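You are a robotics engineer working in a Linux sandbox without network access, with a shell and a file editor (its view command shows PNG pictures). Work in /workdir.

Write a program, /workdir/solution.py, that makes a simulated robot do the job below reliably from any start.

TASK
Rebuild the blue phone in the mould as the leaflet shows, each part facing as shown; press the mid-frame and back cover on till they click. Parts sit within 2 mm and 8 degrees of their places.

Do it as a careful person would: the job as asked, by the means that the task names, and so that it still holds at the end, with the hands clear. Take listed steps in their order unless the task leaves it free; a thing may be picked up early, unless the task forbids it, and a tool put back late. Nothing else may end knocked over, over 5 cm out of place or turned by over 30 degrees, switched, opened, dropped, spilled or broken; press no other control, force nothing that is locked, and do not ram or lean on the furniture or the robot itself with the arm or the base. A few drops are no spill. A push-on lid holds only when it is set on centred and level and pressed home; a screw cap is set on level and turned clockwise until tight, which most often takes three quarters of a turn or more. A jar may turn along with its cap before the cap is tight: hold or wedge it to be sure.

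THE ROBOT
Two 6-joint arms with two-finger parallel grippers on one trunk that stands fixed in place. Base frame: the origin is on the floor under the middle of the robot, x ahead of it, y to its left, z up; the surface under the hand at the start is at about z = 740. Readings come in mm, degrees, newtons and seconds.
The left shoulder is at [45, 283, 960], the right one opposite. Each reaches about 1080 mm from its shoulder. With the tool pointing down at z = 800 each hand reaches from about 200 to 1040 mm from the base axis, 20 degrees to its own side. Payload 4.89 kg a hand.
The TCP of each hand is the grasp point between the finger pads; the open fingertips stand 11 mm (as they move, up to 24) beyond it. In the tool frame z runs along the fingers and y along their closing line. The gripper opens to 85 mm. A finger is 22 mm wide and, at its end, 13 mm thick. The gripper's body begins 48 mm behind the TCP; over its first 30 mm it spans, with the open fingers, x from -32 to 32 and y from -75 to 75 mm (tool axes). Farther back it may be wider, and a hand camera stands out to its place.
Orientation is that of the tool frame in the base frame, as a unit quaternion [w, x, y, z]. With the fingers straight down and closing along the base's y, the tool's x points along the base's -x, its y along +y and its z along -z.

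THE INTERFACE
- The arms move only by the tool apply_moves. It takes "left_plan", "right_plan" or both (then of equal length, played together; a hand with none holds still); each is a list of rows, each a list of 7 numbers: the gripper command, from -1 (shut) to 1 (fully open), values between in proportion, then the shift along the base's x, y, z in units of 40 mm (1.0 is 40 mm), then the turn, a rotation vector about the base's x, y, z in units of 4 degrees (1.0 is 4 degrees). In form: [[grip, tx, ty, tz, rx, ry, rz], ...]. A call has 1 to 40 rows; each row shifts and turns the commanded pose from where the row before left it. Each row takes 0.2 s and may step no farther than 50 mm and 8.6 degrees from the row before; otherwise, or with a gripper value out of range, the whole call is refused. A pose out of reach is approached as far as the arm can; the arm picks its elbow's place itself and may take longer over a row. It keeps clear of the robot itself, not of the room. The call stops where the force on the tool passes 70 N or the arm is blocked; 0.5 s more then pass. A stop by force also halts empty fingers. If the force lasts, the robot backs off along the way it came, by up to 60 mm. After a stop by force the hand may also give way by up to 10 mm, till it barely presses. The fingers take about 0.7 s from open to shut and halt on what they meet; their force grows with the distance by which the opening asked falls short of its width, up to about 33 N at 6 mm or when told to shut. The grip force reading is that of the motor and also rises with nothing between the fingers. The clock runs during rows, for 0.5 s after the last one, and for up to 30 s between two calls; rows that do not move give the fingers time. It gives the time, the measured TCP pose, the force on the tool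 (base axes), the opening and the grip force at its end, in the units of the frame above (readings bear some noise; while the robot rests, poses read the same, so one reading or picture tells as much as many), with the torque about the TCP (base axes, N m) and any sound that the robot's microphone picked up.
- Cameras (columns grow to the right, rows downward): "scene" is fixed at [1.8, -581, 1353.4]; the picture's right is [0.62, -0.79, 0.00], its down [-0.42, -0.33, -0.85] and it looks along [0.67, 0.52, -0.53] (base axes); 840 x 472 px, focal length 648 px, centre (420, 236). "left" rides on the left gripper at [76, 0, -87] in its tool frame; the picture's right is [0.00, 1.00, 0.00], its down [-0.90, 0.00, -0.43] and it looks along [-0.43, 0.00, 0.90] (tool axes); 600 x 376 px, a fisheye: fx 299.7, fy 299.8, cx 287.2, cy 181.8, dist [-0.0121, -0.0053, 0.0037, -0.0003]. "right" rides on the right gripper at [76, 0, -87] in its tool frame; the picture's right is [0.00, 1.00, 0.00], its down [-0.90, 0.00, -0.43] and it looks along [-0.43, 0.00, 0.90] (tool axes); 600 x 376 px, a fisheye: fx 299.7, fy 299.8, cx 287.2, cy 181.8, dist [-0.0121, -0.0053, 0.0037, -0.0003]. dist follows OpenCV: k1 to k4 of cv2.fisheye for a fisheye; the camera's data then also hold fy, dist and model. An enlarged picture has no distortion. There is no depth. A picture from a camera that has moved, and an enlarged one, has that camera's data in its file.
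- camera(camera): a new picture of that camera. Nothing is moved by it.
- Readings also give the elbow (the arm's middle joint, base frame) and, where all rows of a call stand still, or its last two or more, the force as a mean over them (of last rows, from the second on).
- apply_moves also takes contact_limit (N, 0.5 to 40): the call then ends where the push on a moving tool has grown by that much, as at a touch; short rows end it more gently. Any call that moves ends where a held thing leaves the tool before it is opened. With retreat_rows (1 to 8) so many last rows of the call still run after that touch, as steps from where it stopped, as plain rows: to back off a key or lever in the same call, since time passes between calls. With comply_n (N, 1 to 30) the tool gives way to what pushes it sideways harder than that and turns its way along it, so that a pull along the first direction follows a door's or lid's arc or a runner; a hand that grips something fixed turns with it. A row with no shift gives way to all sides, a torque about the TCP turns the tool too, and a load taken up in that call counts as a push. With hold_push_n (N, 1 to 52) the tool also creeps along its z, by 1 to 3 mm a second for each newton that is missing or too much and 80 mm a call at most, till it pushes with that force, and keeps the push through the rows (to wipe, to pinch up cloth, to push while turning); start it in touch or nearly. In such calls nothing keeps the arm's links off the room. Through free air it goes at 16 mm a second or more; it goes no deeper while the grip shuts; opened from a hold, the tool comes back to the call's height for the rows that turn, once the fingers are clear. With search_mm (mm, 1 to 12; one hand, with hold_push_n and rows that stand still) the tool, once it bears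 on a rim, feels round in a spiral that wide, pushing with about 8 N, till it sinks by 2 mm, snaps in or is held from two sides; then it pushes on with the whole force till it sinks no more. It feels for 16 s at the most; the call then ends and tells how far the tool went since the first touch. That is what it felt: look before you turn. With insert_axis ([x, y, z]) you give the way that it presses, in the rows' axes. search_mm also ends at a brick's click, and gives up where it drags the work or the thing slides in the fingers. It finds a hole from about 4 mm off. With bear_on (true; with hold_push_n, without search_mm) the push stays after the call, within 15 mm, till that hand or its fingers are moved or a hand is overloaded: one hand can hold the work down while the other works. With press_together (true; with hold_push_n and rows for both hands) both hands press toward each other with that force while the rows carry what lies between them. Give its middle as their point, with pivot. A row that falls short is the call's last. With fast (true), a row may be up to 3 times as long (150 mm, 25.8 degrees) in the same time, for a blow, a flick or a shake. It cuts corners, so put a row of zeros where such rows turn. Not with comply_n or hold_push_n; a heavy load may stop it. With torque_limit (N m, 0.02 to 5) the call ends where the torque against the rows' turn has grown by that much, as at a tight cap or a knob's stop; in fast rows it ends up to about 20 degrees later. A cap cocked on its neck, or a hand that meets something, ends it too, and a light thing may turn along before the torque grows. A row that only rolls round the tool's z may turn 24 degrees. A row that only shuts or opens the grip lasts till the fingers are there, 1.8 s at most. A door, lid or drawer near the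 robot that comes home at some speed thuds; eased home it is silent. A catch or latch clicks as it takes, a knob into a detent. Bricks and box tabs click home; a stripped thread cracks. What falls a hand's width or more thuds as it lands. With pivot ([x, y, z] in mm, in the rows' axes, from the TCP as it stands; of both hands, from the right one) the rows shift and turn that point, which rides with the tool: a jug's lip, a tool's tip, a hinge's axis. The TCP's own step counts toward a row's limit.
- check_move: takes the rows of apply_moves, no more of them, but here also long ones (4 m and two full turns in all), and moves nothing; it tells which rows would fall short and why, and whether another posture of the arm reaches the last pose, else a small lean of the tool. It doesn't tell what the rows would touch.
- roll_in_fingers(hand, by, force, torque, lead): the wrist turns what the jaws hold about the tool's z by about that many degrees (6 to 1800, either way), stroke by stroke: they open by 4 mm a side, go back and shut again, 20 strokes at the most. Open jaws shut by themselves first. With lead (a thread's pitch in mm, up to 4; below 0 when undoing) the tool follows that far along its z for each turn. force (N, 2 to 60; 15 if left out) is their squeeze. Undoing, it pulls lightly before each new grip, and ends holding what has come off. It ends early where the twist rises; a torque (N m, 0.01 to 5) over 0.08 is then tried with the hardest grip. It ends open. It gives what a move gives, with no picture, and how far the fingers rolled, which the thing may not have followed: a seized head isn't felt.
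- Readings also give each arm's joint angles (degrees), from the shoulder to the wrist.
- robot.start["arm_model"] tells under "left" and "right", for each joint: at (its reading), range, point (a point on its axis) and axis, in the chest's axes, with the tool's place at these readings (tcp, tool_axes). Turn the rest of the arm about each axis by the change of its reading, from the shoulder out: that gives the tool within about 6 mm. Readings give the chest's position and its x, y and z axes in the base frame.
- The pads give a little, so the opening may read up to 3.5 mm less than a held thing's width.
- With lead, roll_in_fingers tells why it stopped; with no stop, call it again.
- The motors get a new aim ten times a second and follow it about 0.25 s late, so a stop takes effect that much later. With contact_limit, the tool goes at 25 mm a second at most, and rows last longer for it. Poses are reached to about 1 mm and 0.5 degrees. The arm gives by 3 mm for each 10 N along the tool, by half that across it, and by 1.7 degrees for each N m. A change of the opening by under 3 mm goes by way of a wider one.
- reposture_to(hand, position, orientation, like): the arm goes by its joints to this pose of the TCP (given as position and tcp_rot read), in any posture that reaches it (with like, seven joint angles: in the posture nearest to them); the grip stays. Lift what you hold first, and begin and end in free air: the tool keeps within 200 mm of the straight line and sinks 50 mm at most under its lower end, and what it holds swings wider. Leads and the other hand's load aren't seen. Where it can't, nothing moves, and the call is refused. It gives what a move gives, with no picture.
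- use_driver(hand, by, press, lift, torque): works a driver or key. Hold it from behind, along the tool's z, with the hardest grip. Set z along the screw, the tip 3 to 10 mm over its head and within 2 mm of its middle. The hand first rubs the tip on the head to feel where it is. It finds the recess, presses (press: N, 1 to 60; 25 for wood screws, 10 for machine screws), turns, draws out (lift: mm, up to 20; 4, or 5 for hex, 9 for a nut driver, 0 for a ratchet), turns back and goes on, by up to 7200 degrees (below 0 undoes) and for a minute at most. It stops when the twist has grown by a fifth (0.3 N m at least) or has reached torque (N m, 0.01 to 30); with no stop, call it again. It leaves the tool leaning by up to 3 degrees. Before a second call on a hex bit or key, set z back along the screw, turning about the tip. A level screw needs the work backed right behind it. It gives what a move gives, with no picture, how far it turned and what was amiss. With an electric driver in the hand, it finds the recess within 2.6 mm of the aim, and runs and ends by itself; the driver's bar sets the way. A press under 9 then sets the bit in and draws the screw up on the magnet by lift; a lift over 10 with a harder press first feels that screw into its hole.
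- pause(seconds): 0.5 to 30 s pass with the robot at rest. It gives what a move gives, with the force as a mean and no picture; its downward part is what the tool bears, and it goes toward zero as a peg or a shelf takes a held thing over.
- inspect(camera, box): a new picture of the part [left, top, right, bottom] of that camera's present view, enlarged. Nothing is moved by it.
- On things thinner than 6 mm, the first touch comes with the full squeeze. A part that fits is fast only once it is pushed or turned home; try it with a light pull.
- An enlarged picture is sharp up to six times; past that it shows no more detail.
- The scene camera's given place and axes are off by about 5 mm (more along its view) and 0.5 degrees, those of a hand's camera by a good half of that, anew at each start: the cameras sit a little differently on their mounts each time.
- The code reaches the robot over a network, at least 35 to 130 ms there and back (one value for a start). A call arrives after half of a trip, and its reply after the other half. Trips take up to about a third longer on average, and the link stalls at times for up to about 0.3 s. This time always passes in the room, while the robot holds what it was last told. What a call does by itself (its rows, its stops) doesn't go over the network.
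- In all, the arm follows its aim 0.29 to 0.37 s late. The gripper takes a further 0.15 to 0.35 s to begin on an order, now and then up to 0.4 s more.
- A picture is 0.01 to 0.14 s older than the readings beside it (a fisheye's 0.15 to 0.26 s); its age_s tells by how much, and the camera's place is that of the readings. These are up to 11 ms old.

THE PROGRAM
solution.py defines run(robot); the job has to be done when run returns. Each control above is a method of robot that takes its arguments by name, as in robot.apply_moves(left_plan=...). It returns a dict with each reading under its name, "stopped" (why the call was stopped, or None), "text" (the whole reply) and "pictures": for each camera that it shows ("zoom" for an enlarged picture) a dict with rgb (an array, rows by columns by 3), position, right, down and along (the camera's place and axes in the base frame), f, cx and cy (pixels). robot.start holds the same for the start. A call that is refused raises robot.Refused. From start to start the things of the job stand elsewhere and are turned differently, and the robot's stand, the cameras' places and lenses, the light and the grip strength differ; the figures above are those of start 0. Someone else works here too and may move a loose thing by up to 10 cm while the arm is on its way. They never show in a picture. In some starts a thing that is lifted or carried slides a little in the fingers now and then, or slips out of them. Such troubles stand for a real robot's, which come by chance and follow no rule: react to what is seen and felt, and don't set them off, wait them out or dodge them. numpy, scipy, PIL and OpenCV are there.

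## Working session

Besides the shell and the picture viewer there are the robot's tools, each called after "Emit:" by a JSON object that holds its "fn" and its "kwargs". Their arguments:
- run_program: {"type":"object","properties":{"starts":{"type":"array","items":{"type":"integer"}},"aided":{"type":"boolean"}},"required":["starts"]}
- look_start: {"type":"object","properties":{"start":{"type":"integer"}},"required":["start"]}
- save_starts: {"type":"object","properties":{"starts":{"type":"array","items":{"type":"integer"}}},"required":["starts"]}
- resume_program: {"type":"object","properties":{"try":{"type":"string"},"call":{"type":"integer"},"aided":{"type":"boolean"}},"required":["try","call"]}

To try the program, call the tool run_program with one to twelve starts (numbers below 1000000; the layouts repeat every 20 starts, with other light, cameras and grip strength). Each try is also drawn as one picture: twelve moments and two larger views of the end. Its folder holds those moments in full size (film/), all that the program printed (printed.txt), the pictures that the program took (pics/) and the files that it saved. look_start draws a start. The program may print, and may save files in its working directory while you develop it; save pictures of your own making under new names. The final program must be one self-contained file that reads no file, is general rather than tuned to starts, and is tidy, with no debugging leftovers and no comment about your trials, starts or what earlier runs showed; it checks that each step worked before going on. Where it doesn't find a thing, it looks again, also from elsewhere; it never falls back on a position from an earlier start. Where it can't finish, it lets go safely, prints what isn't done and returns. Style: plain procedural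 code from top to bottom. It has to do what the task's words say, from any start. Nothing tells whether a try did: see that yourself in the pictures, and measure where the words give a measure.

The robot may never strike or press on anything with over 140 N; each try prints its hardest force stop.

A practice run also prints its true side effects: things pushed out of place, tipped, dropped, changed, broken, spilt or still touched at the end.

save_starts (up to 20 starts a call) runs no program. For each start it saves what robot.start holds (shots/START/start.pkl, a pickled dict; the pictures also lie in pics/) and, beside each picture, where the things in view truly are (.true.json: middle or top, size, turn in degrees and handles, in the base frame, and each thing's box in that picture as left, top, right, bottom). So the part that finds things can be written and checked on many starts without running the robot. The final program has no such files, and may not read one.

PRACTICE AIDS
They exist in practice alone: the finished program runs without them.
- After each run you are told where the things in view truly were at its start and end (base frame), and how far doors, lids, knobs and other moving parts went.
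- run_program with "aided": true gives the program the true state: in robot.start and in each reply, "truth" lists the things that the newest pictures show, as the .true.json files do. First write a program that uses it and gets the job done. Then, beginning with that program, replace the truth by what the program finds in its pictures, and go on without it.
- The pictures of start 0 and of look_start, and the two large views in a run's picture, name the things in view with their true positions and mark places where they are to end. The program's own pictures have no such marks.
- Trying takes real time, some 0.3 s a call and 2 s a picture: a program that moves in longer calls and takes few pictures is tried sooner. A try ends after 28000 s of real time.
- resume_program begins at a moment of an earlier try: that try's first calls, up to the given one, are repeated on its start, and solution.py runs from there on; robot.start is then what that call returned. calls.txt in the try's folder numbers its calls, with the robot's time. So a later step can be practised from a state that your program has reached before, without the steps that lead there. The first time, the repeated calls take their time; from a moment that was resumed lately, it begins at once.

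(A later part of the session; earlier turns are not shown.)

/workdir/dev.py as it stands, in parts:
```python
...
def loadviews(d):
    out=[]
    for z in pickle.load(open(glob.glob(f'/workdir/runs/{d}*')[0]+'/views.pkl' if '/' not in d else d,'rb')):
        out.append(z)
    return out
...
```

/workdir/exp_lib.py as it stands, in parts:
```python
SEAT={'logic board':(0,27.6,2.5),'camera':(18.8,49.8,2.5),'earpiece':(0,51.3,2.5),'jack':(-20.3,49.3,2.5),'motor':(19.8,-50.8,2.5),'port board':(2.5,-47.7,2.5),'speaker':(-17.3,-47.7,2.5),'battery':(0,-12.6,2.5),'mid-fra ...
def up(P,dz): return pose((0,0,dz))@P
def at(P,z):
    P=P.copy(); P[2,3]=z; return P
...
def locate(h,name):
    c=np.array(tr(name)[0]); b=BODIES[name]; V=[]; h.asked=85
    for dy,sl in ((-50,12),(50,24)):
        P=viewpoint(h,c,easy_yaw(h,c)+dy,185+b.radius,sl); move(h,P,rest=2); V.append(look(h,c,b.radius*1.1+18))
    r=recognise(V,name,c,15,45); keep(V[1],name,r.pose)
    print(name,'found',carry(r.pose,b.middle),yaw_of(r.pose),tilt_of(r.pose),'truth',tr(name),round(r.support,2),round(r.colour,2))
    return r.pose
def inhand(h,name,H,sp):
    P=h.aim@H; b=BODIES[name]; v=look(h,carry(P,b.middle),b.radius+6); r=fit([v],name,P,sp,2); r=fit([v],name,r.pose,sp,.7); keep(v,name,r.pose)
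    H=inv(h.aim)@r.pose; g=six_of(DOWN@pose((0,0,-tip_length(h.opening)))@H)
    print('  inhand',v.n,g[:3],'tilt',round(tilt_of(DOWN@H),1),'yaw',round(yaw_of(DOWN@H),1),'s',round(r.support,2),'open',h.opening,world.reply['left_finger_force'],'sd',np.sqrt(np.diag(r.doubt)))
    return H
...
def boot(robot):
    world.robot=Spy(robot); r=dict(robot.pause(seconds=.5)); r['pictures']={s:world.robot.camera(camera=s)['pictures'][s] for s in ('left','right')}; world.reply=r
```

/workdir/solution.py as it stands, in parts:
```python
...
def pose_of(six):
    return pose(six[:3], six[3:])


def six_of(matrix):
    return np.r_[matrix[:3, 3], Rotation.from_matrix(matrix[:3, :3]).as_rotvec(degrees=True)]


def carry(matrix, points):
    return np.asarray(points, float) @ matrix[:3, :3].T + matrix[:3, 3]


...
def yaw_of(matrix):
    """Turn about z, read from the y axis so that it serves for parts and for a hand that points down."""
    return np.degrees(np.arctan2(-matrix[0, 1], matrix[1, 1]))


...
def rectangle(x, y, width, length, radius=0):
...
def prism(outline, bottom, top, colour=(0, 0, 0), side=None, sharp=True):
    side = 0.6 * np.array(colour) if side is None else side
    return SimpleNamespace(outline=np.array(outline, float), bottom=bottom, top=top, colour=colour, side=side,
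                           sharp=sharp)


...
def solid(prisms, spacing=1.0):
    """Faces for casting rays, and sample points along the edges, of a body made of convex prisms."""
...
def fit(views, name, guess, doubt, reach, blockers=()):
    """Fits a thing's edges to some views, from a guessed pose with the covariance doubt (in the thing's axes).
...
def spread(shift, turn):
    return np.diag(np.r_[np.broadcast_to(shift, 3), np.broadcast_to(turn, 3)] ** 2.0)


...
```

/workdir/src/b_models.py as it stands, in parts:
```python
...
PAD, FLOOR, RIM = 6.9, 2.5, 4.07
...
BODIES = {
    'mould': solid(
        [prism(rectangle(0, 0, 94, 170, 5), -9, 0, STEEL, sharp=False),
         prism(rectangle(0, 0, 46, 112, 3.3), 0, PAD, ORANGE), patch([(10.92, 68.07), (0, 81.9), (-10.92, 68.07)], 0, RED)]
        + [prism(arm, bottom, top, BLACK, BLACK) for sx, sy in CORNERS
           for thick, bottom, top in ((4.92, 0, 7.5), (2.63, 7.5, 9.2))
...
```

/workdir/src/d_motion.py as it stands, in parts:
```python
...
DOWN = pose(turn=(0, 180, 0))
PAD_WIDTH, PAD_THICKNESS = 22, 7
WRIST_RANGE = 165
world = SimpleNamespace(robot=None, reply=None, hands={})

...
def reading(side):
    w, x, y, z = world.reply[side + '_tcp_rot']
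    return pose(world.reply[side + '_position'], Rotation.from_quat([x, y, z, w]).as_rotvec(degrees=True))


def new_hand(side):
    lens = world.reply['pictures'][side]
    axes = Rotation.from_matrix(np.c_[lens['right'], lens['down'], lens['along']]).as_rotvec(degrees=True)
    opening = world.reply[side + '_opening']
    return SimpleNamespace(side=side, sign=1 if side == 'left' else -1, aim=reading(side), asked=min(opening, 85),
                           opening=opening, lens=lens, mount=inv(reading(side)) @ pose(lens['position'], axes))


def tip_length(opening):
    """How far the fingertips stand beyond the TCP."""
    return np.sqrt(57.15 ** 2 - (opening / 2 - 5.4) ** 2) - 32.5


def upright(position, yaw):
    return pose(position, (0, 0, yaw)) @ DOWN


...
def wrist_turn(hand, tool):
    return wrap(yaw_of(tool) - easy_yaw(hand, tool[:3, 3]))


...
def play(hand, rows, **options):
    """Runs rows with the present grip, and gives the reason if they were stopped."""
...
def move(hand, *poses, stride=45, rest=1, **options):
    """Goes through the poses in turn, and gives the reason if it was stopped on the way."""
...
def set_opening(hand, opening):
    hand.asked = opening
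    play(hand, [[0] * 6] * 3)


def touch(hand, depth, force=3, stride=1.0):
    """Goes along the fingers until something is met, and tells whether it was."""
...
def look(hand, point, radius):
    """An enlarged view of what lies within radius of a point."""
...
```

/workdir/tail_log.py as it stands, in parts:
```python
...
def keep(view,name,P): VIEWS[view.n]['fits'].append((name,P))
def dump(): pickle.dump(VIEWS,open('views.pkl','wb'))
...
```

Emit:
{"fn": "resume_program", "kwargs": {"try": "010_start0", "call": 223, "aided": true}}

```text
start 0: the program ran to its end; ended at 454 s after 80 calls; force stops 0; side effects: none; picture: runs/011_start0/film.png
truly, at the start (base frame, mm): pocketed screen frame middle [700.0, 294.0, 745.0], turned 162.0 degrees; blue logic board middle [532.0, -53.0, 748.0], turned 0.0 degrees; headphone jack module middle [468.0, -280.0, 742.0], turned 58.0 degrees; silver earpiece module middle [591.0, 70.0, 742.0], turned 90.0 degrees; square rear camera middle [682.0, -152.0, 746.0], turned 133.0 degrees; black and white loudspeaker middle [445.0, -71.0, 742.0], turned 173.0 degrees; green port board middle [437.0, 14.0, 742.0], turned 116.0 degrees; round vibration motor middle [519.0, 56.0, 742.0], turned 88.0 degrees; yellow-banded battery middle [611.0, -62.0, 749.0], turned -117.0 degrees; small mid-frame middle [579.0, 273.0, 749.0], turned -157.0 degrees; blue back cover middle [698.0, 85.0, 750.0], turned -158.0 degrees; orange narrow plug middle [527.0, 418.0, 743.0], turned -90.0 degrees; label middle [471.0, -440.0, 815.0], turned -90.0 degrees; label feeder middle [511.0, -440.0, 777.0], turned -90.0 degrees; orange wide plug middle [527.0, 482.0, 744.0], turned -90.0 degrees; orange test lead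 middle [421.0, 450.0, 742.0]
truly, at the end (base frame, mm): pocketed screen frame middle [590.0, 0.0, 759.0], turned -90.0 degrees; blue logic board middle [619.0, 0.0, 762.0], turned -89.0 degrees; headphone jack module middle [641.0, 22.0, 763.0], turned -43.0 degrees; silver earpiece module middle [591.0, 70.0, 742.0], turned 92.0 degrees; square rear camera middle [682.0, -152.0, 746.0], turned 133.0 degrees; black and white loudspeaker middle [542.0, 17.0, 761.0], turned 90.0 degrees; green port board middle [542.0, -3.0, 761.0], turned -90.0 degrees; round vibration motor middle [519.0, 56.0, 742.0], turned 88.0 degrees; yellow-banded battery middle [611.0, -62.0, 749.0], turned -117.0 degrees; small mid-frame middle [577.0, 276.0, 749.0], turned -154.0 degrees; blue back cover middle [698.0, 85.0, 750.0], turned -158.0 degrees; label middle [471.0, -440.0, 815.0], turned -90.0 degrees; mailer left wall top middle [445.0, -600.0, 741.0], turned to 0.0 degrees (shut 90.0, open 0.0); mailer left outer wall middle [445.0, -632.0, 741.0], turned to -0.0 degrees (shut 90.0, open 0.0); mailer left inner wall middle [445.0, -568.0, 741.0], turned to 0.0 degrees (shut 90.0, open 0.0); mailer left back ear middle [529.0, -640.0, 741.0], turned to 0.0 degrees (shut 90.0, open 0.0)
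truly, parts that move: mailer left wall top turns from 90 (shut) to 0 (open) degrees: 0 at the start, 0 to 0 on the way, 0 at the end; mailer left outer wall turns from 90 (shut) to 0 (open) degrees: -0 at the start, -0 to -0 on the way, -0 at the end; mailer left inner wall turns from 90 (shut) to 0 (open) degrees: 0 at the start, 0 to 0 on the way, 0 at the end; mailer left back ear turns from 90 (shut) to 0 (open) degrees: 0 at the start, 0 to 0 on the way, 0 at the end
10.3
y 3 True -1.0
y 6 True -1.4
y 7.5 True -0.1
y 9 True -0.7
y 10.5 True -1.5
y 12 True -2.2
y 13.5 True -7.1
y 15 True -9.5
y 18 True -8.6
x 9 True -0.8
x 10 True 0.7
x 11 True 0.5
x 12 True -1.1
x 13 True -7.7
camera found [ 681.65 -151.96  746.67] 133.47821825783018 1.0388843440250748 truth ([682.0, -152.0, 746.0], 133.0, 0) 0.85 0.41
on camera True [ 684.6  -151.97  771.6 ] [-0.2, -0.4, 0.4]
[0.3, 0.5, 3.2]
[-1.3, 0.3, 0.5] [699.8, -151.5, 771.2]
camera found [ 682.85 -151.64  746.17] -136.3581727615932 0.985379560438601 truth ([682.0, -152.0, 746.0], 133.0, 0) 0.83 0.41
board False [ 0.16 -0.17  4.07]
52.8 31.8
mid-frame found [577.68 275.21 748.12] -153.6340294119262 8.765539222427838 truth ([577.0, 275.0, 749.0], -154.0, 9) 0.89 0.93
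on mid True [578.   275.41 777.6 ]
clock: 446.2
left_position: [578.0, 299.2, 774.3]
left_tcp_rot: [-0.001, 0.001, 1.0, -0.001]
left_wrist_force: [0.2, -2.1, 1.7]
left_torque: [-0.05, 0.03, 0.0]
left_opening: 0.2
left_finger_force: 22.6
left_joint angles: [-1.5, 26.8, 0.0, 118.4, 145.2, 90.0, -1.6]
left_elbow: [253.2, 415.9, 1337.3]
right_position: [450.3, -599.9, 1050.1]
right_tcp_rot: [0.001, -0.001, 1.0, -0.001]
right_wrist_forc [0.2, -2.1, 1.7] [578.0, 299.2, 774.3]
mid-frame found [577.06 275.8  748.55] -153.94136002787408 9.137056702266937 truth ([577.0, 276.0, 749.0], -154.0, 9) 0.89 0.93
```

```bash
cd /workdir/src; python - <<'EOF'
s=open('b_models.py').read()
s=s.rstrip('\n')+'''

# What is fixed to the bench, in the mould's axes: x, y, width, length and top. The mould's plate is at height 0.
TABLE, BENCH_EDGE, LEAFLET_FOOT = -9, -182, 178
FIXTURES = [(0, 0, 98, 170, 0), (-168, 5.5, 178, 296, -6), (169, 5.5, 178, 217, -6),
            (-122.5, 123.5, 63, 7, 2), (-122.5, 39.3, 64.5, 7, 2), (-213.4, -26.1, 60, 7, 2), (-122.5, -28.4, 45, 7, 2),
            (-213.4, -110.2, 60, 7, 2), (-122.5, -107.8, 45, 7, 2), (-213.5, 77.2, 32, 38, 2), (135.5, 70.6, 38, 20, 2),
            (215.2, 70.6, 9, 9, 2), (112.2, 5.2, 7, 10, 2), (168, 5.2, 11, 7, 2), (224.2, 5.2, 7, 7, 2),
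            (130.2, -60, 15, 12, 2), (200, -60, 12, 13, 2), (440, -79, 120, 122, 67), (-450, 80, 124, 150, 25)]

# The leaflet: where each part goes on the screen frame, in order.
SEATS = {'logic board': (0, 27.6, FLOOR), 'camera': (18.8, 49.8, FLOOR), 'earpiece': (0, 51.3, FLOOR),
         'jack': (-20.3, 49.3, FLOOR), 'motor': (19.8, -50.8, FLOOR), 'port board': (2.5, -47.7, FLOOR),
         'speaker': (-17.3, -47.7, FLOOR), 'battery': (0, -12.6, FLOOR), 'mid-frame': (0, 0, 2.5),
         'back cover': (0, 0, 2.5)}
SYMMETRY = {'camera': 90, 'earpiece': 180, 'speaker': 180, 'motor': 15}


'''
open('b_models.py','w').write(s)
s=open('d_motion.py').read()
s=s.replace("world = SimpleNamespace(robot=None, reply=None, hands={})","world = SimpleNamespace(robot=None, reply=None, hands={}, mould=None, parts={})").replace("PAD_WIDTH, PAD_THICKNESS = 22, 7\n","")
open('d_motion.py','w').write(s)
EOF
cat > e_plan.py <<'EOF'
# ---------------------------------------------------------------- planning
# Heights are mapped in the mould's axes. A grasp is the pose of the point between the fingertips.

MAP_CORNER, MAP_SHAPE, CELLS = np.array([-560, -340]), (1400, 2240), 2
GAP = 2.5


def is_small(name):
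    return BODIES[name].radius < 15


def paint(heights, piece, place):
    corners = carry(place, [(*corner, z) for corner in piece.outline for z in (piece.bottom, piece.top)])
    cells = np.clip(np.rint((corners[:, :2] - MAP_CORNER) * CELLS), 0, np.array(MAP_SHAPE[::-1]) - 1).astype(np.int32)
    low, high = cells.min(0), cells.max(0) + 1
    inside = cv2.fillConvexPoly(np.zeros((high - low)[::-1], np.uint8), cv2.convexHull(cells - low), 1) > 0
    top = np.full(inside.shape, corners[:, 2].max())
    if abs(place[2, 2]) > 0.5:
        origin = carry(place, (0, 0, piece.top if place[2, 2] > 0 else piece.bottom))
        spots = np.dstack(np.meshgrid(*map(np.arange, low, high))) / CELLS + MAP_CORNER
        top = np.minimum(top, origin[2] - (spots - origin[:2]) @ place[:2, 2] / place[2, 2])
    window = heights[low[1]:high[1], low[0]:high[0]]
    window[inside] = np.maximum(window, top)[inside]


def height_map(parts):
    heights = np.full(MAP_SHAPE, TABLE, np.float32)
    heights[:(BENCH_EDGE - MAP_CORNER[1]) * CELLS] = -100
    for piece in [prism(rectangle(*fixture[:4]), TABLE, fixture[4]) for fixture in FIXTURES] + BODIES['mould'].prisms:
        paint(heights, piece, np.eye(4))
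    for name, place in parts.items():
        for piece in BODIES[name].prisms:
            paint(heights, piece, inv(world.mould) @ place)
    return heights


def others(name):
    return {other: place for other, place in world.parts.items() if other != name}


def widened(heights, margin):
    return cv2.dilate(heights, np.ones((int(2 * margin * CELLS) + 1,) * 2, np.uint8))


def clearance(heights, points):
    """How high points in the base frame are above the map."""
    local = carry(inv(world.mould), points)
    cells = np.clip(np.rint((local[..., :2] - MAP_CORNER) * CELLS), 0, np.array(MAP_SHAPE[::-1]) - 1).astype(int)
    return local[..., 2] - heights[cells[..., 1], cells[..., 0]]


def hand_points(width):
    """Points under the fingers, as they go between this width and GAP more a side, and under the rest of the hand."""
    outward = np.linspace(0, GAP + 13, 9)
    fingers = [(x, side * (width / 2 + y), -max(0, y - GAP - 7) / 4)
               for x in np.linspace(-11, 11, 11) for y in outward for side in (-1, 1)]
    links = [(x, side * (width / 2 + 32), -42) for x in (-20, 20) for side in (-1, 1)]
    body = [(x, y, -59) for x in (-32, 0, 32) for y in (-75, -40, 0, 40, 75)]
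    camera = [(x, y, -80) for x in (60, 105) for y in (-28, 28)]
    return np.array(fingers + links + body + camera)


def leaflet_overlap(points, part):
    """How far points reach to where the leaflet may lean; it can't stand before the part."""
    local = carry(inv(world.mould), points)
    foot = max(LEAFLET_FOOT, carry(inv(world.mould), part)[1] + 10)
    return max(0, (local[:, 1] - foot - 0.7 * (local[:, 2] - TABLE)).max())


def tool_at(grasp, width):
    return grasp @ pose((0, 0, -tip_length(width)))


def hull_points(name):
    """Points along the edges of the shape that the fingers meet."""
    body = BODIES[name]
    outline = body.prisms[0].outline if name == 'motor' else rectangle(0, 0, *body.size[:2], 0.3)
    return solid([prism(outline, 0, min(body.size[2], max(4.0, body.prisms[0].top)))], 1).points


def grasps(name, heights, frames):
    """Grasps with the hand along each frame's axes, slid along the pads and as deep as there is room."""
    points = carry(world.parts[name], hull_points(name))
    tight, roomy = widened(heights, 1), widened(heights, 2.5)
    found = []
    for frame in frames:
        local = carry(inv(frame), points)
        longest = abs(local[:, 0]).max() + 7
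        for slide in np.linspace(-longest, longest, 2 * int(longest / (1.5 if is_small(name) else 3)) + 1):
            under, near = (local[abs(local[:, 0] - slide) < half] for half in (10, 12.5))
            if len(under) < 6 or np.ptp(near[:, 1]) > 76:
                continue
            width = np.ptp(near[:, 1])
            sides = [under[abs(under[:, 1] - end) < 0.6] for end in (under[:, 1].min(), under[:, 1].max())]
            deepest = frame @ pose((slide, near[:, 1].min() + width / 2, under[:, 2].max()))
            shape, rises = carry(deepest, hand_points(width)), np.arange(0, 10, 0.5)
            swept = shape - rises[:, None, None] * deepest[:3, 2]
            free = clearance(tight, swept).min(1) > -0.4
            if not free[-1]:
                continue
            step = len(free) - np.argmin(np.r_[free[::-1], False])
            bite = under[:, 2].max() - rises[step] - max(side[:, 2].min() for side in sides)
            if bite > 0.9:
                found.append(SimpleNamespace(
                    pose=deepest @ pose((0, 0, -rises[step])), width=width, slide=slide, rise=rises[step], bite=bite,
                    length=np.ptp(under[:, 0]), cramp=np.clip(-0.4 - clearance(roomy, swept[step]).min(), 0, 2),
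                    leaflet=leaflet_overlap(swept[step], frame[:3, 3])))
    return found


def square_frames(name, place):
    """Frames for a hand that comes along the part's own z and closes along one of its sides."""
    centre = place @ pose((0, 0, BODIES[name].size[2] / 2))
    return [centre @ pose(turn=(0, 0, yaw)) @ DOWN for yaw in range(0, 360, 15 if name == 'motor' else 90)]


EOF
cd ..; cat > exp3.py <<'EOF'
def pick2(h,name,axis=None):
    P=locate(h,name); b=BODIES[name]
    if is_small(name): P=pose(P[:3,3],(0,0,yaw_of(P))); P[2,3]-=clearance(height_map({}),P[:3,3])
    world.parts[name]=P
    gs=grasps(name,height_map(others(name)),square_frames(name,P))
    def cost(g):
        end=wrist_turn(h,MOULD@inv(P)@g.pose); c=max(abs(wrist_turn(h,g.pose)),abs(end))
        return g.rise*2+abs(g.slide)*.1+g.cramp+g.leaflet*.1+c/100+(c>165)*100+(100*(abs((inv(P)@g.pose)[axis,1])<.7) if axis is not None else 0)
    g=min(gs,key=cost); print('  grasp',{k:round(float(v),1) for k,v in vars(g).items() if k!='pose'})
    w=g.width; G=tool_at(g.pose,w); h.asked=w+2*GAP
    move(h,at(G,h.aim[2,3]),G@pose((0,0,-12)),rest=2)
    v=look(h,carry(P,b.middle),b.radius+8); r=fit([v],name,P,spread([1,1,.3],.5),2); keep(v,name,r.pose); d=r.pose[:3,3]-P[:3,3]; print('  pre',v.n,d,h.opening)
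    G=pose(d*.6)@G; move(h,G@pose((0,0,-5)))
    t=touch(h,5+(2.5 if is_small(name) and g.rise==0 else 0)); print('  touch',t,(inv(G)@h.aim)[:3,3])
    set_opening(h,w-3); print('  closed',h.opening,world.reply['left_finger_force'],world.reply['left_wrist_force'])
    H=inv(h.aim)@P; H=inhand(h,name,H,spread(1.5,3))
    move(h,up(h.aim,30),stride=15); H=inhand(h,name,H,spread(1.5,3)); return H
def press(h,P,spots):
    h.asked=0
    for s in spots:
        G=upright(carry(P,(*s,9+24.6+6)),yaw_of(h.aim)); move(h,at(G,h.aim[2,3]),G); t=touch(h,16); z=h.aim[2,3]-24.6-P[2,3]
        for f in (10,20,30,40):
            play(h,[[0]*6]*6,hold_push_n=f); tx=world.reply['text']; print('press',s,round(z,1),f,round(world.reply['left_position'][2]-24.6-P[2,3],1),world.reply['left_wrist_force'],[l for l in tx.split('\n') if not l.startswith(('left_','right_','chest','clock'))],[k for k in world.reply if not k.startswith(('left_','right_','chest'))] if f==10 else '')
            if 'click' in tx: break
        h.aim=reading('left'); move(h,up(h.aim,20))
def run(robot):
    global MOULD
    boot(robot); h=new_hand('left'); h.mount=pose_of(np.array([82.153,-0.693,-90.572,-19.9455,-19.8736,88.2199]))
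    world.mould=MOULD=M=pose((590.3,0,749),(0,0,-90)); F=M@pose((0,0,7))
    world.parts={'screen frame':F}; placed=[]
    for n in ('logic board','jack','speaker','port board'): world.parts[n]=F@pose(SEAT[n]); placed.append((n,pose(SEAT[n])))
    try:
        for name,axis in (('camera',None),('earpiece',None),('motor',None),('battery',None)):
            H=pick2(h,name,axis); place(h,name,H,'screen frame',F,SEAT[name],5,placed); placed.append((name,pose(SEAT[name]))); world.parts[name]=F@pose(SEAT[name])
        H=pick2(h,'mid-frame',0); P=place(h,'mid-frame',H,'screen frame',F,(0,0,2.5),7,placed); world.parts['mid-frame']=P; print('mid rel',six_of(inv(F)@P))
        press(h,F,[(0,0),(0,45),(0,-45)]); P=locate(h,'mid-frame'); print('mid rel',six_of(inv(F)@P))
        H=pick2(h,'back cover',0); Q=place(h,'back cover',H,'mid-frame',P,(0,0,0),9,[]); print('cover rel',six_of(inv(F)@Q))
        press(h,F@pose((0,0,3)),[(0,0),(0,45),(0,-45)]); P=locate(h,'back cover'); print('cover rel',six_of(inv(F)@P))
    finally: dump()
EOF
cat src/[a-e]_*.py tail_log.py exp_lib.py exp3.py > solution.py; python - <<'EOF'
from dev import *
world.mould=pose((590.3,0,749),(0,0,-90)); L=loadviews('010_')
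for i,n in ((74,'battery'),(60,'earpiece'),(88,'logic board')):
    P=world.parts[n]=L[i]['fits'][0][1]; t=time.time(); gs=grasps(n,height_map(others(n)),square_frames(n,P)); print(n,len(gs),time.time()-t)
    for g in sorted(gs,key=lambda g:g.rise*2+abs(g.slide)*.1+g.cramp)[:5:2]: print({k:round(float(v),1) for k,v in vars(g).items() if k!='pose'})
EOF
```

```text
battery 36 0.1351015567779541
{'width': 49.5, 'slide': 0.0, 'rise': 0.5, 'bite': 3.7, 'length': 18.0, 'cramp': 0.1, 'leaflet': 0.0}
{'width': 49.5, 'slide': -3.2, 'rise': 0.5, 'bite': 3.7, 'length': 19.0, 'cramp': 0.1, 'leaflet': 0.0}
{'width': 49.5, 'slide': 3.2, 'rise': 0.5, 'bite': 3.7, 'length': 19.0, 'cramp': 0.1, 'leaflet': 0.0}
earpiece 30 0.0863347053527832
{'width': 8.6, 'slide': 6.4, 'rise': 0.0, 'bite': 4.0, 'length': 10.9, 'cramp': 0.0, 'leaflet': 0.0}
{'width': 8.6, 'slide': 4.8, 'rise': 0.0, 'bite': 4.0, 'length': 11.9, 'cramp': 1.3, 'leaflet': 0.0}
{'width': 8.6, 'slide': 8.0, 'rise': 0.0, 'bite': 4.0, 'length': 8.8, 'cramp': 2.0, 'leaflet': 0.0}
logic board 16 0.0855247974395752
{'width': 49.6, 'slide': -16.8, 'rise': 0.0, 'bite': 3.9, 'length': 5.8, 'cramp': 0.0, 'leaflet': 0.0}
{'width': 49.6, 'slide': -20.2, 'rise': 0.0, 'bite': 3.9, 'length': 2.8, 'cramp': 0.0, 'leaflet': 0.0}
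{'width': 49.6, 'slide': -3.4, 'rise': 0.5, 'bite': 3.4, 'length': 19.7, 'cramp': 0.7, 'leaflet': 0.0}
```

Emit:
{"fn": "resume_program", "kwargs": {"try": "010_start0", "call": 223, "aided": true}}

```text
start 0: the program ran to its end; ended at 644 s after 223 calls; force stops 0; side effects: none; picture: runs/012_start0/film.png
truly, at the start (base frame, mm): pocketed screen frame middle [700.0, 294.0, 745.0], turned 162.0 degrees; blue logic board middle [532.0, -53.0, 748.0], turned 0.0 degrees; headphone jack module middle [468.0, -280.0, 742.0], turned 58.0 degrees; silver earpiece module middle [591.0, 70.0, 742.0], turned 90.0 degrees; square rear camera middle [682.0, -152.0, 746.0], turned 133.0 degrees; black and white loudspeaker middle [445.0, -71.0, 742.0], turned 173.0 degrees; green port board middle [437.0, 14.0, 742.0], turned 116.0 degrees; round vibration motor middle [519.0, 56.0, 742.0], turned 88.0 degrees; yellow-banded battery middle [611.0, -62.0, 749.0], turned -117.0 degrees; small mid-frame middle [579.0, 273.0, 749.0], turned -157.0 degrees; blue back cover middle [698.0, 85.0, 750.0], turned -158.0 degrees; orange narrow plug middle [527.0, 418.0, 743.0], turned -90.0 degrees; label middle [471.0, -440.0, 815.0], turned -90.0 degrees; label feeder middle [511.0, -440.0, 777.0], turned -90.0 degrees; orange wide plug middle [527.0, 482.0, 744.0], turned -90.0 degrees; orange test lead middle [421.0, 450.0, 742.0]
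truly, at the end (base frame, mm): pocketed screen frame middle [590.0, 0.0, 759.0], turned -90.0 degrees; blue logic board middle [617.0, 0.0, 761.0], turned -90.0 degrees; headphone jack module middle [639.0, 18.0, 763.0], turned -48.0 degrees; silver earpiece module middle [641.0, 0.0, 761.0], turned 91.0 degrees; square rear camera middle [639.0, -19.0, 762.0], turned -90.0 degrees; black and white loudspeaker middle [542.0, 17.0, 761.0], turned 90.0 degrees; green port board middle [542.0, -3.0, 761.0], turned -90.0 degrees; round vibration motor middle [539.0, -20.0, 761.0], turned -46.0 degrees; yellow-banded battery middle [577.0, 0.0, 761.0], turned -90.0 degrees; small mid-frame middle [590.0, 0.0, 763.0], turned -90.0 degrees; blue back cover middle [590.0, 0.0, 764.0], turned -90.0 degrees; label middle [471.0, -440.0, 815.0], turned -90.0 degrees; mailer left wall top middle [445.0, -600.0, 741.0], turned to 0.0 degrees (shut 90.0, open 0.0); mailer left inner wall middle [445.0, -568.0, 741.0], turned to 0.0 degrees (shut 90.0, open 0.0); mailer left outer wall middle [445.0, -632.0, 741.0], turned to -0.0 degrees (shut 90.0, open 0.0); leaflet middle [886.0, -17.0, 873.0], turned -94.0 degrees
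truly, parts that move: mailer left wall top turns from 90 (shut) to 0 (open) degrees: 0 at the start, 0 to 0 on the way, 0 at the end; mailer left outer wall turns from 90 (shut) to 0 (open) degrees: -0 at the start, -0 to -0 on the way, -0 at the end; mailer left inner wall turns from 90 (shut) to 0 (open) degrees: 0 at the start, 0 to 0 on the way, 0 at the end; mailer left back ear turns from 90 (shut) to 0 (open) degrees: 0 at the start, 0 to 0 on the way, 0 at the end
8.8 sd [0.04 0.09 0.14 0.12 0.19 0.07]
  inhand 72 [-0.13 -0.32 -0.6 ] tilt 1.9 yaw -90.6 s 0.69 open 59.5 18.3 sd [0.03 0.07 0.1  0.1  0.19 0.05]
  inhand 73 [ 0.46 -0.32 -0.83] tilt 2.1 yaw -90.5 s 0.68 open 59.5 18.6 sd [0.03 0.07 0.1  0.09 0.19 0.05]
  err 74 [-0.31  0.72  8.67 -0.27  0.35 -0.02] 0.0
  err 75 [-0.2   0.    8.77  0.03 -0.02  0.03] 0.0
  inhand 77 [ 0.47 -0.31 -0.83] tilt 2.1 yaw -90.5 s 0.66 open 59.5 18.9 sd [0.03 0.07 0.11 0.1  0.19 0.05]
  down True [-0.27  0.27  1.16  0.02 -0.03  0.02] 
  result 78 [-0.78 -0.5   4.17 -1.5  -0.69  0.25] 0.91 ([589.0, 0.0, 765.0], -90.0, 1) call 197
cover rel [-0.29 -0.76  7.73 -1.18  0.36  0.25]
press (0, 0) 9.2 10 8.3 [-0.4, -0.7, 11.2] ["left joints allow a turn about the tool's z of: [200.0, -140.0]", 'heard: snap'] ['stopped', 'text', 'clock', "left joints allow a turn about the tool's z of", 'heard', 'truth', 'pictures']
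press (0, 0) 9.2 20 8.2 [-0.5, 1.7, 19.1] ["left joints allow a turn about the tool's z of: [200.0, -140.0]"] 
press (0, 0) 9.2 30 5.2 [-3.5, 4.2, 30.0] ["left joints allow a turn about the tool's z of: [200.0, -140.0]"] 
press (0, 0) 9.2 40 5.1 [-4.8, 5.4, 40.4] ["left joints allow a turn about the tool's z of: [200.0, -140.0]"] 
press (0, 45) 8.9 10 8.0 [-1.4, -1.2, 10.5] ["left joints allow a turn about the tool's z of: [200.0, -150.0]"] ['stopped', 'text', 'clock', "left joints allow a turn about the tool's z of", 'truth', 'pictures']
press (0, 45) 8.9 20 7.7 [-2.5, 0.7, 20.8] ["left joints allow a turn about the tool's z of: [200.0, -150.0]"] 
press (0, 45) 8.9 30 7.6 [-6.2, 2.8, 31.5] ["left joints allow a turn about the tool's z of: [200.0, -150.0]"] 
press (0, 45) 8.9 40 7.5 [-8.3, 3.7, 40.8] ["left joints allow a turn about the tool's z of: [200.0, -150.0]"] 
press (0, -45) 6.5 10 6.0 [-2.0, 0.7, 8.7] ["left joints allow a turn about the tool's z of: [200.0, -140.0]"] ['stopped', 'text', 'clock', "left joints allow a turn about the tool's z of", 'truth', 'pictures']
press (0, -45) 6.5 20 5.7 [-4.9, 3.2, 21.7] ["left joints allow a turn about the tool's z of: [200.0, -140.0]"] 
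press (0, -45) 6.5 30 5.6 [-7.9, 5.0, 30.2] ["left joints allow a turn about the tool's z of: [200.0, -140.0]"] 
press (0, -45) 6.5 40 5.5 [-7.8, 4.0, 39.8] ["left joints allow a turn about the tool's z of: [200.0, -140.0]"] 
back cover found [589.6   -1.25 765.77] -89.46938361007473 2.0221353872645125 truth ([590.0, 0.0, 764.0], -90.0, 1) 0.83 0.68
cover rel [ 1.1  -0.66  5.53  0.55  1.94  0.54]
```

```bash
cd /workdir; grep -v "^  err" runs/012_start0/printed.txt | sed 's/ sd .*//' | cut -c1-220 | head -60
```

```text
camera found [ 682.38 -150.73  746.67] 133.35753740887552 0.9828749074565032 truth ([682.0, -152.0, 746.0], 133.0, 0) 0.84 0.43
  grasp {'width': 11.8, 'slide': -9.7, 'rise': 0.0, 'bite': 4.0, 'length': 5.9, 'cramp': 0.0, 'leaflet': 0.0}
  pre 2 [-0.37 -1.56  0.4 ] 17.3
  touch True [-0.05  0.02  0.19]
  closed 12.1 13.9 [0.1, -0.7, -0.3]
  inhand 3 [-7.46 -0.31 -1.28] tilt 2.8 yaw -179.9 s 0.71 open 12.1 13.9
  inhand 4 [-7.01 -0.28 -2.14] tilt 2.4 yaw 179.7 s 0.68 open 12.1 14.1
  inhand 5 [-8.49 -0.39  0.07] tilt 2.4 yaw 178.7 s 0.73 open 12.1 13.8
  inhand 12 [-8.65 -0.39  0.28] tilt 2.2 yaw 178.7 s 0.72 open 12.1 14.6
  down True [ 0.57  1.72  6.25  0.01 -0.3   0.18] 
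  result 13 [ 0.2  -0.43  1.86 -0.32 -2.13  0.29] 0.86 ([639.0, -18.0, 762.0], -90.0, 0) call 33
earpiece found [591.09  69.33 743.16] -87.53142002011303 2.114060548196334 truth ([591.0, 70.0, 742.0], 92.0, 0) 0.91 0.93
  grasp {'width': 8.6, 'slide': -4.8, 'rise': 0.0, 'bite': 4.0, 'length': 11.9, 'cramp': 2.0, 'leaflet': 0.0}
  pre 16 [ 0.24  0.83 -0.36] 13.5
  touch True [ 0.05 -0.08 -0.38]
  closed 9.1 23.6 [0.9, 0.3, -0.4]
  inhand 17 [-0.93 -0.25 -4.06] tilt 2.8 yaw -0.2 s 0.9 open 9.1 23.6
  inhand 18 [-1.61 -0.28 -3.35] tilt 1.2 yaw -0.2 s 0.89 open 9.1 23.6
  inhand 19 [-1.58 -0.32 -3.23] tilt 2.6 yaw 0.0 s 0.86 open 9.1 23.6
  inhand 26 [-1.44 -0.33 -3.4 ] tilt 2.9 yaw -0.1 s 0.9 open 8.7 23.2
  down True [ 0.23 -0.75  2.42  0.03 -0.23 -0.27] 
  result 27 [-1.83  0.12  0.44 -0.16 10.44  0.75] 0.9 ([641.0, 1.0, 762.0], 90.0, 10) call 64
motor found [518.43  55.77 742.39] 34.18536408958615 4.539502249361482 truth ([519.0, 56.0, 742.0], 88.0, 0) 0.79 0.91
  grasp {'width': 9.5, 'slide': -6.7, 'rise': 0.0, 'bite': 3.5, 'length': 8.0, 'cramp': 2.0, 'leaflet': 0.0}
  pre 30 [0.07 0.43 0.59] 14.3
  touch True [0.07 0.03 0.8 ]
  closed 10.0 20.1 [0.4, -0.3, 0.1]
  inhand 31 [-6.17 -0.29 -0.01] tilt 1.5 yaw -59.5 s 0.7 open 10.0 20.1
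  inhand 32 [-5.89 -0.25 -0.37] tilt 1.7 yaw -60.0 s 0.74 open 10.0 20.8
  inhand 33 [-6.21 -0.27  0.07] tilt 1.3 yaw -59.6 s 0.78 open 10.0 19.9
  inhand 40 [-6.18 -0.29  0.02] tilt 1.7 yaw -59.6 s 0.81 open 10.0 19.8
  down True [ 0.16  0.69  3.41 -0.06 -0.44 -0.16] 
  result 41 [-0.29  0.23  0.65  2.4  -1.68 -0.19] 0.87 ([540.0, -19.0, 761.0], -46.0, 0) call 95
battery found [611.2  -63.09 748.38] -116.03122319548172 7.779863467026868 truth ([611.0, -62.0, 749.0], -117.0, 8) 0.9 0.88
  grasp {'width': 49.5, 'slide': 0.0, 'rise': 1.0, 'bite': 3.2, 'length': 18.0, 'cramp': 0.0, 'leaflet': 0.0}
  pre 44 [-1.16 -0.02  0.66] 54.3
  touch False [ 0.27  0.15 -0.06]
  closed 50.1 15.5 [1.0, -0.2, 0.3]
  inhand 45 [ 0.06 -0.48 -1.53] tilt 0.4 yaw 0.2 s 0.85 open 50.1 15.5
  inhand 46 [ 0.06 -0.46 -1.51] tilt 0.3 yaw 0.2 s 0.86 open 50.1 15.8
  inhand 47 [ 0.05 -0.46 -1.47] tilt 0.4 yaw 0.2 s 0.78 open 50.1 15.6
  inhand 54 [ 0.03 -0.46 -1.46] tilt 0.4 yaw 0.2 s 0.85 open 50.1 16.1
  down True [-0.03 -0.72  3.33 -0.15  0.1   0.03] 
  result 55 [ 0.31 -0.44  0.51 -0.98 -1.48 -0.32] 0.84 ([577.0, 1.0, 761.0], -90.0, 0) call 126
mid-frame found [579.66 271.97 748.62] -156.14124285799528 8.983495103364387 truth ([579.0, 273.0, 749.0], -157.0, 9) 0.89 0.92
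  grasp {'width': 56.0, 'slide': 0.0, 'rise': 0.0, 'bite': 5.9, 'length': 18.9, 'cramp': 0.0, 'leaflet': 0.0}
  pre 58 [-0.06 -0.33  0.39] 60.9
  touch False [ 0.12  0.33 -0.03]
  closed 55.7 12.7 [0.0, -0.4, -0.8]
  inhand 59 [-0.28 -0.34  1.05] tilt 0.4 yaw -90.3 s 0.79 open 55.7 12.7
  inhand 60 [-0.33 -0.36  1.07] tilt 0.3 yaw -90.3 s 0.82 open 55.7 12.7
  inhand 61 [-0.35 -0.36  1.15] tilt 0.3 yaw -90.3 s 0.83 open 55.7 13.0
  inhand 64 [-0.35 -0.38  1.15] tilt 0.3 yaw -90.3 s 0.84 open 55.7 12.8
  down True [-0.2   0.04  3.01 -0.04 -0.11 -0.02] 
  result 65 [-0.7   1.16  2.97  0.37  0.71  0.13] 0.92 ([591.0, 1.0, 763.0], -90.0, 1) call 148
mid rel [-0.25  1.05  5.48  0.37  0.71  0.04]
press (0, 0) 10.5 10 8.7 [-2.9, 1.7, 10.9] ["left joints allow a turn about the tool's z of: [200.0, -140.0]", 'heard: snap'] ['stopped', 'text', 'clock', "left joints allow a turn about the tool's z of", 'heard', 'truth
press (0, 0) 10.5 20 8.5 [-5.1, 3.2, 20.4] ["left joints allow a turn about the tool's z of: [200.0, -140.0]"] 
press (0, 0) 10.5 30 8.4 [-7.3, 5.1, 29.3] ["left joints allow a turn about the tool's z of: [200.0, -140.0]"] 
press (0, 0) 10.5 40 8.3 [-9.7, 5.4, 38.2] ["left joints allow a turn about the tool's z of: [200.0, -140.0]"] 
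```

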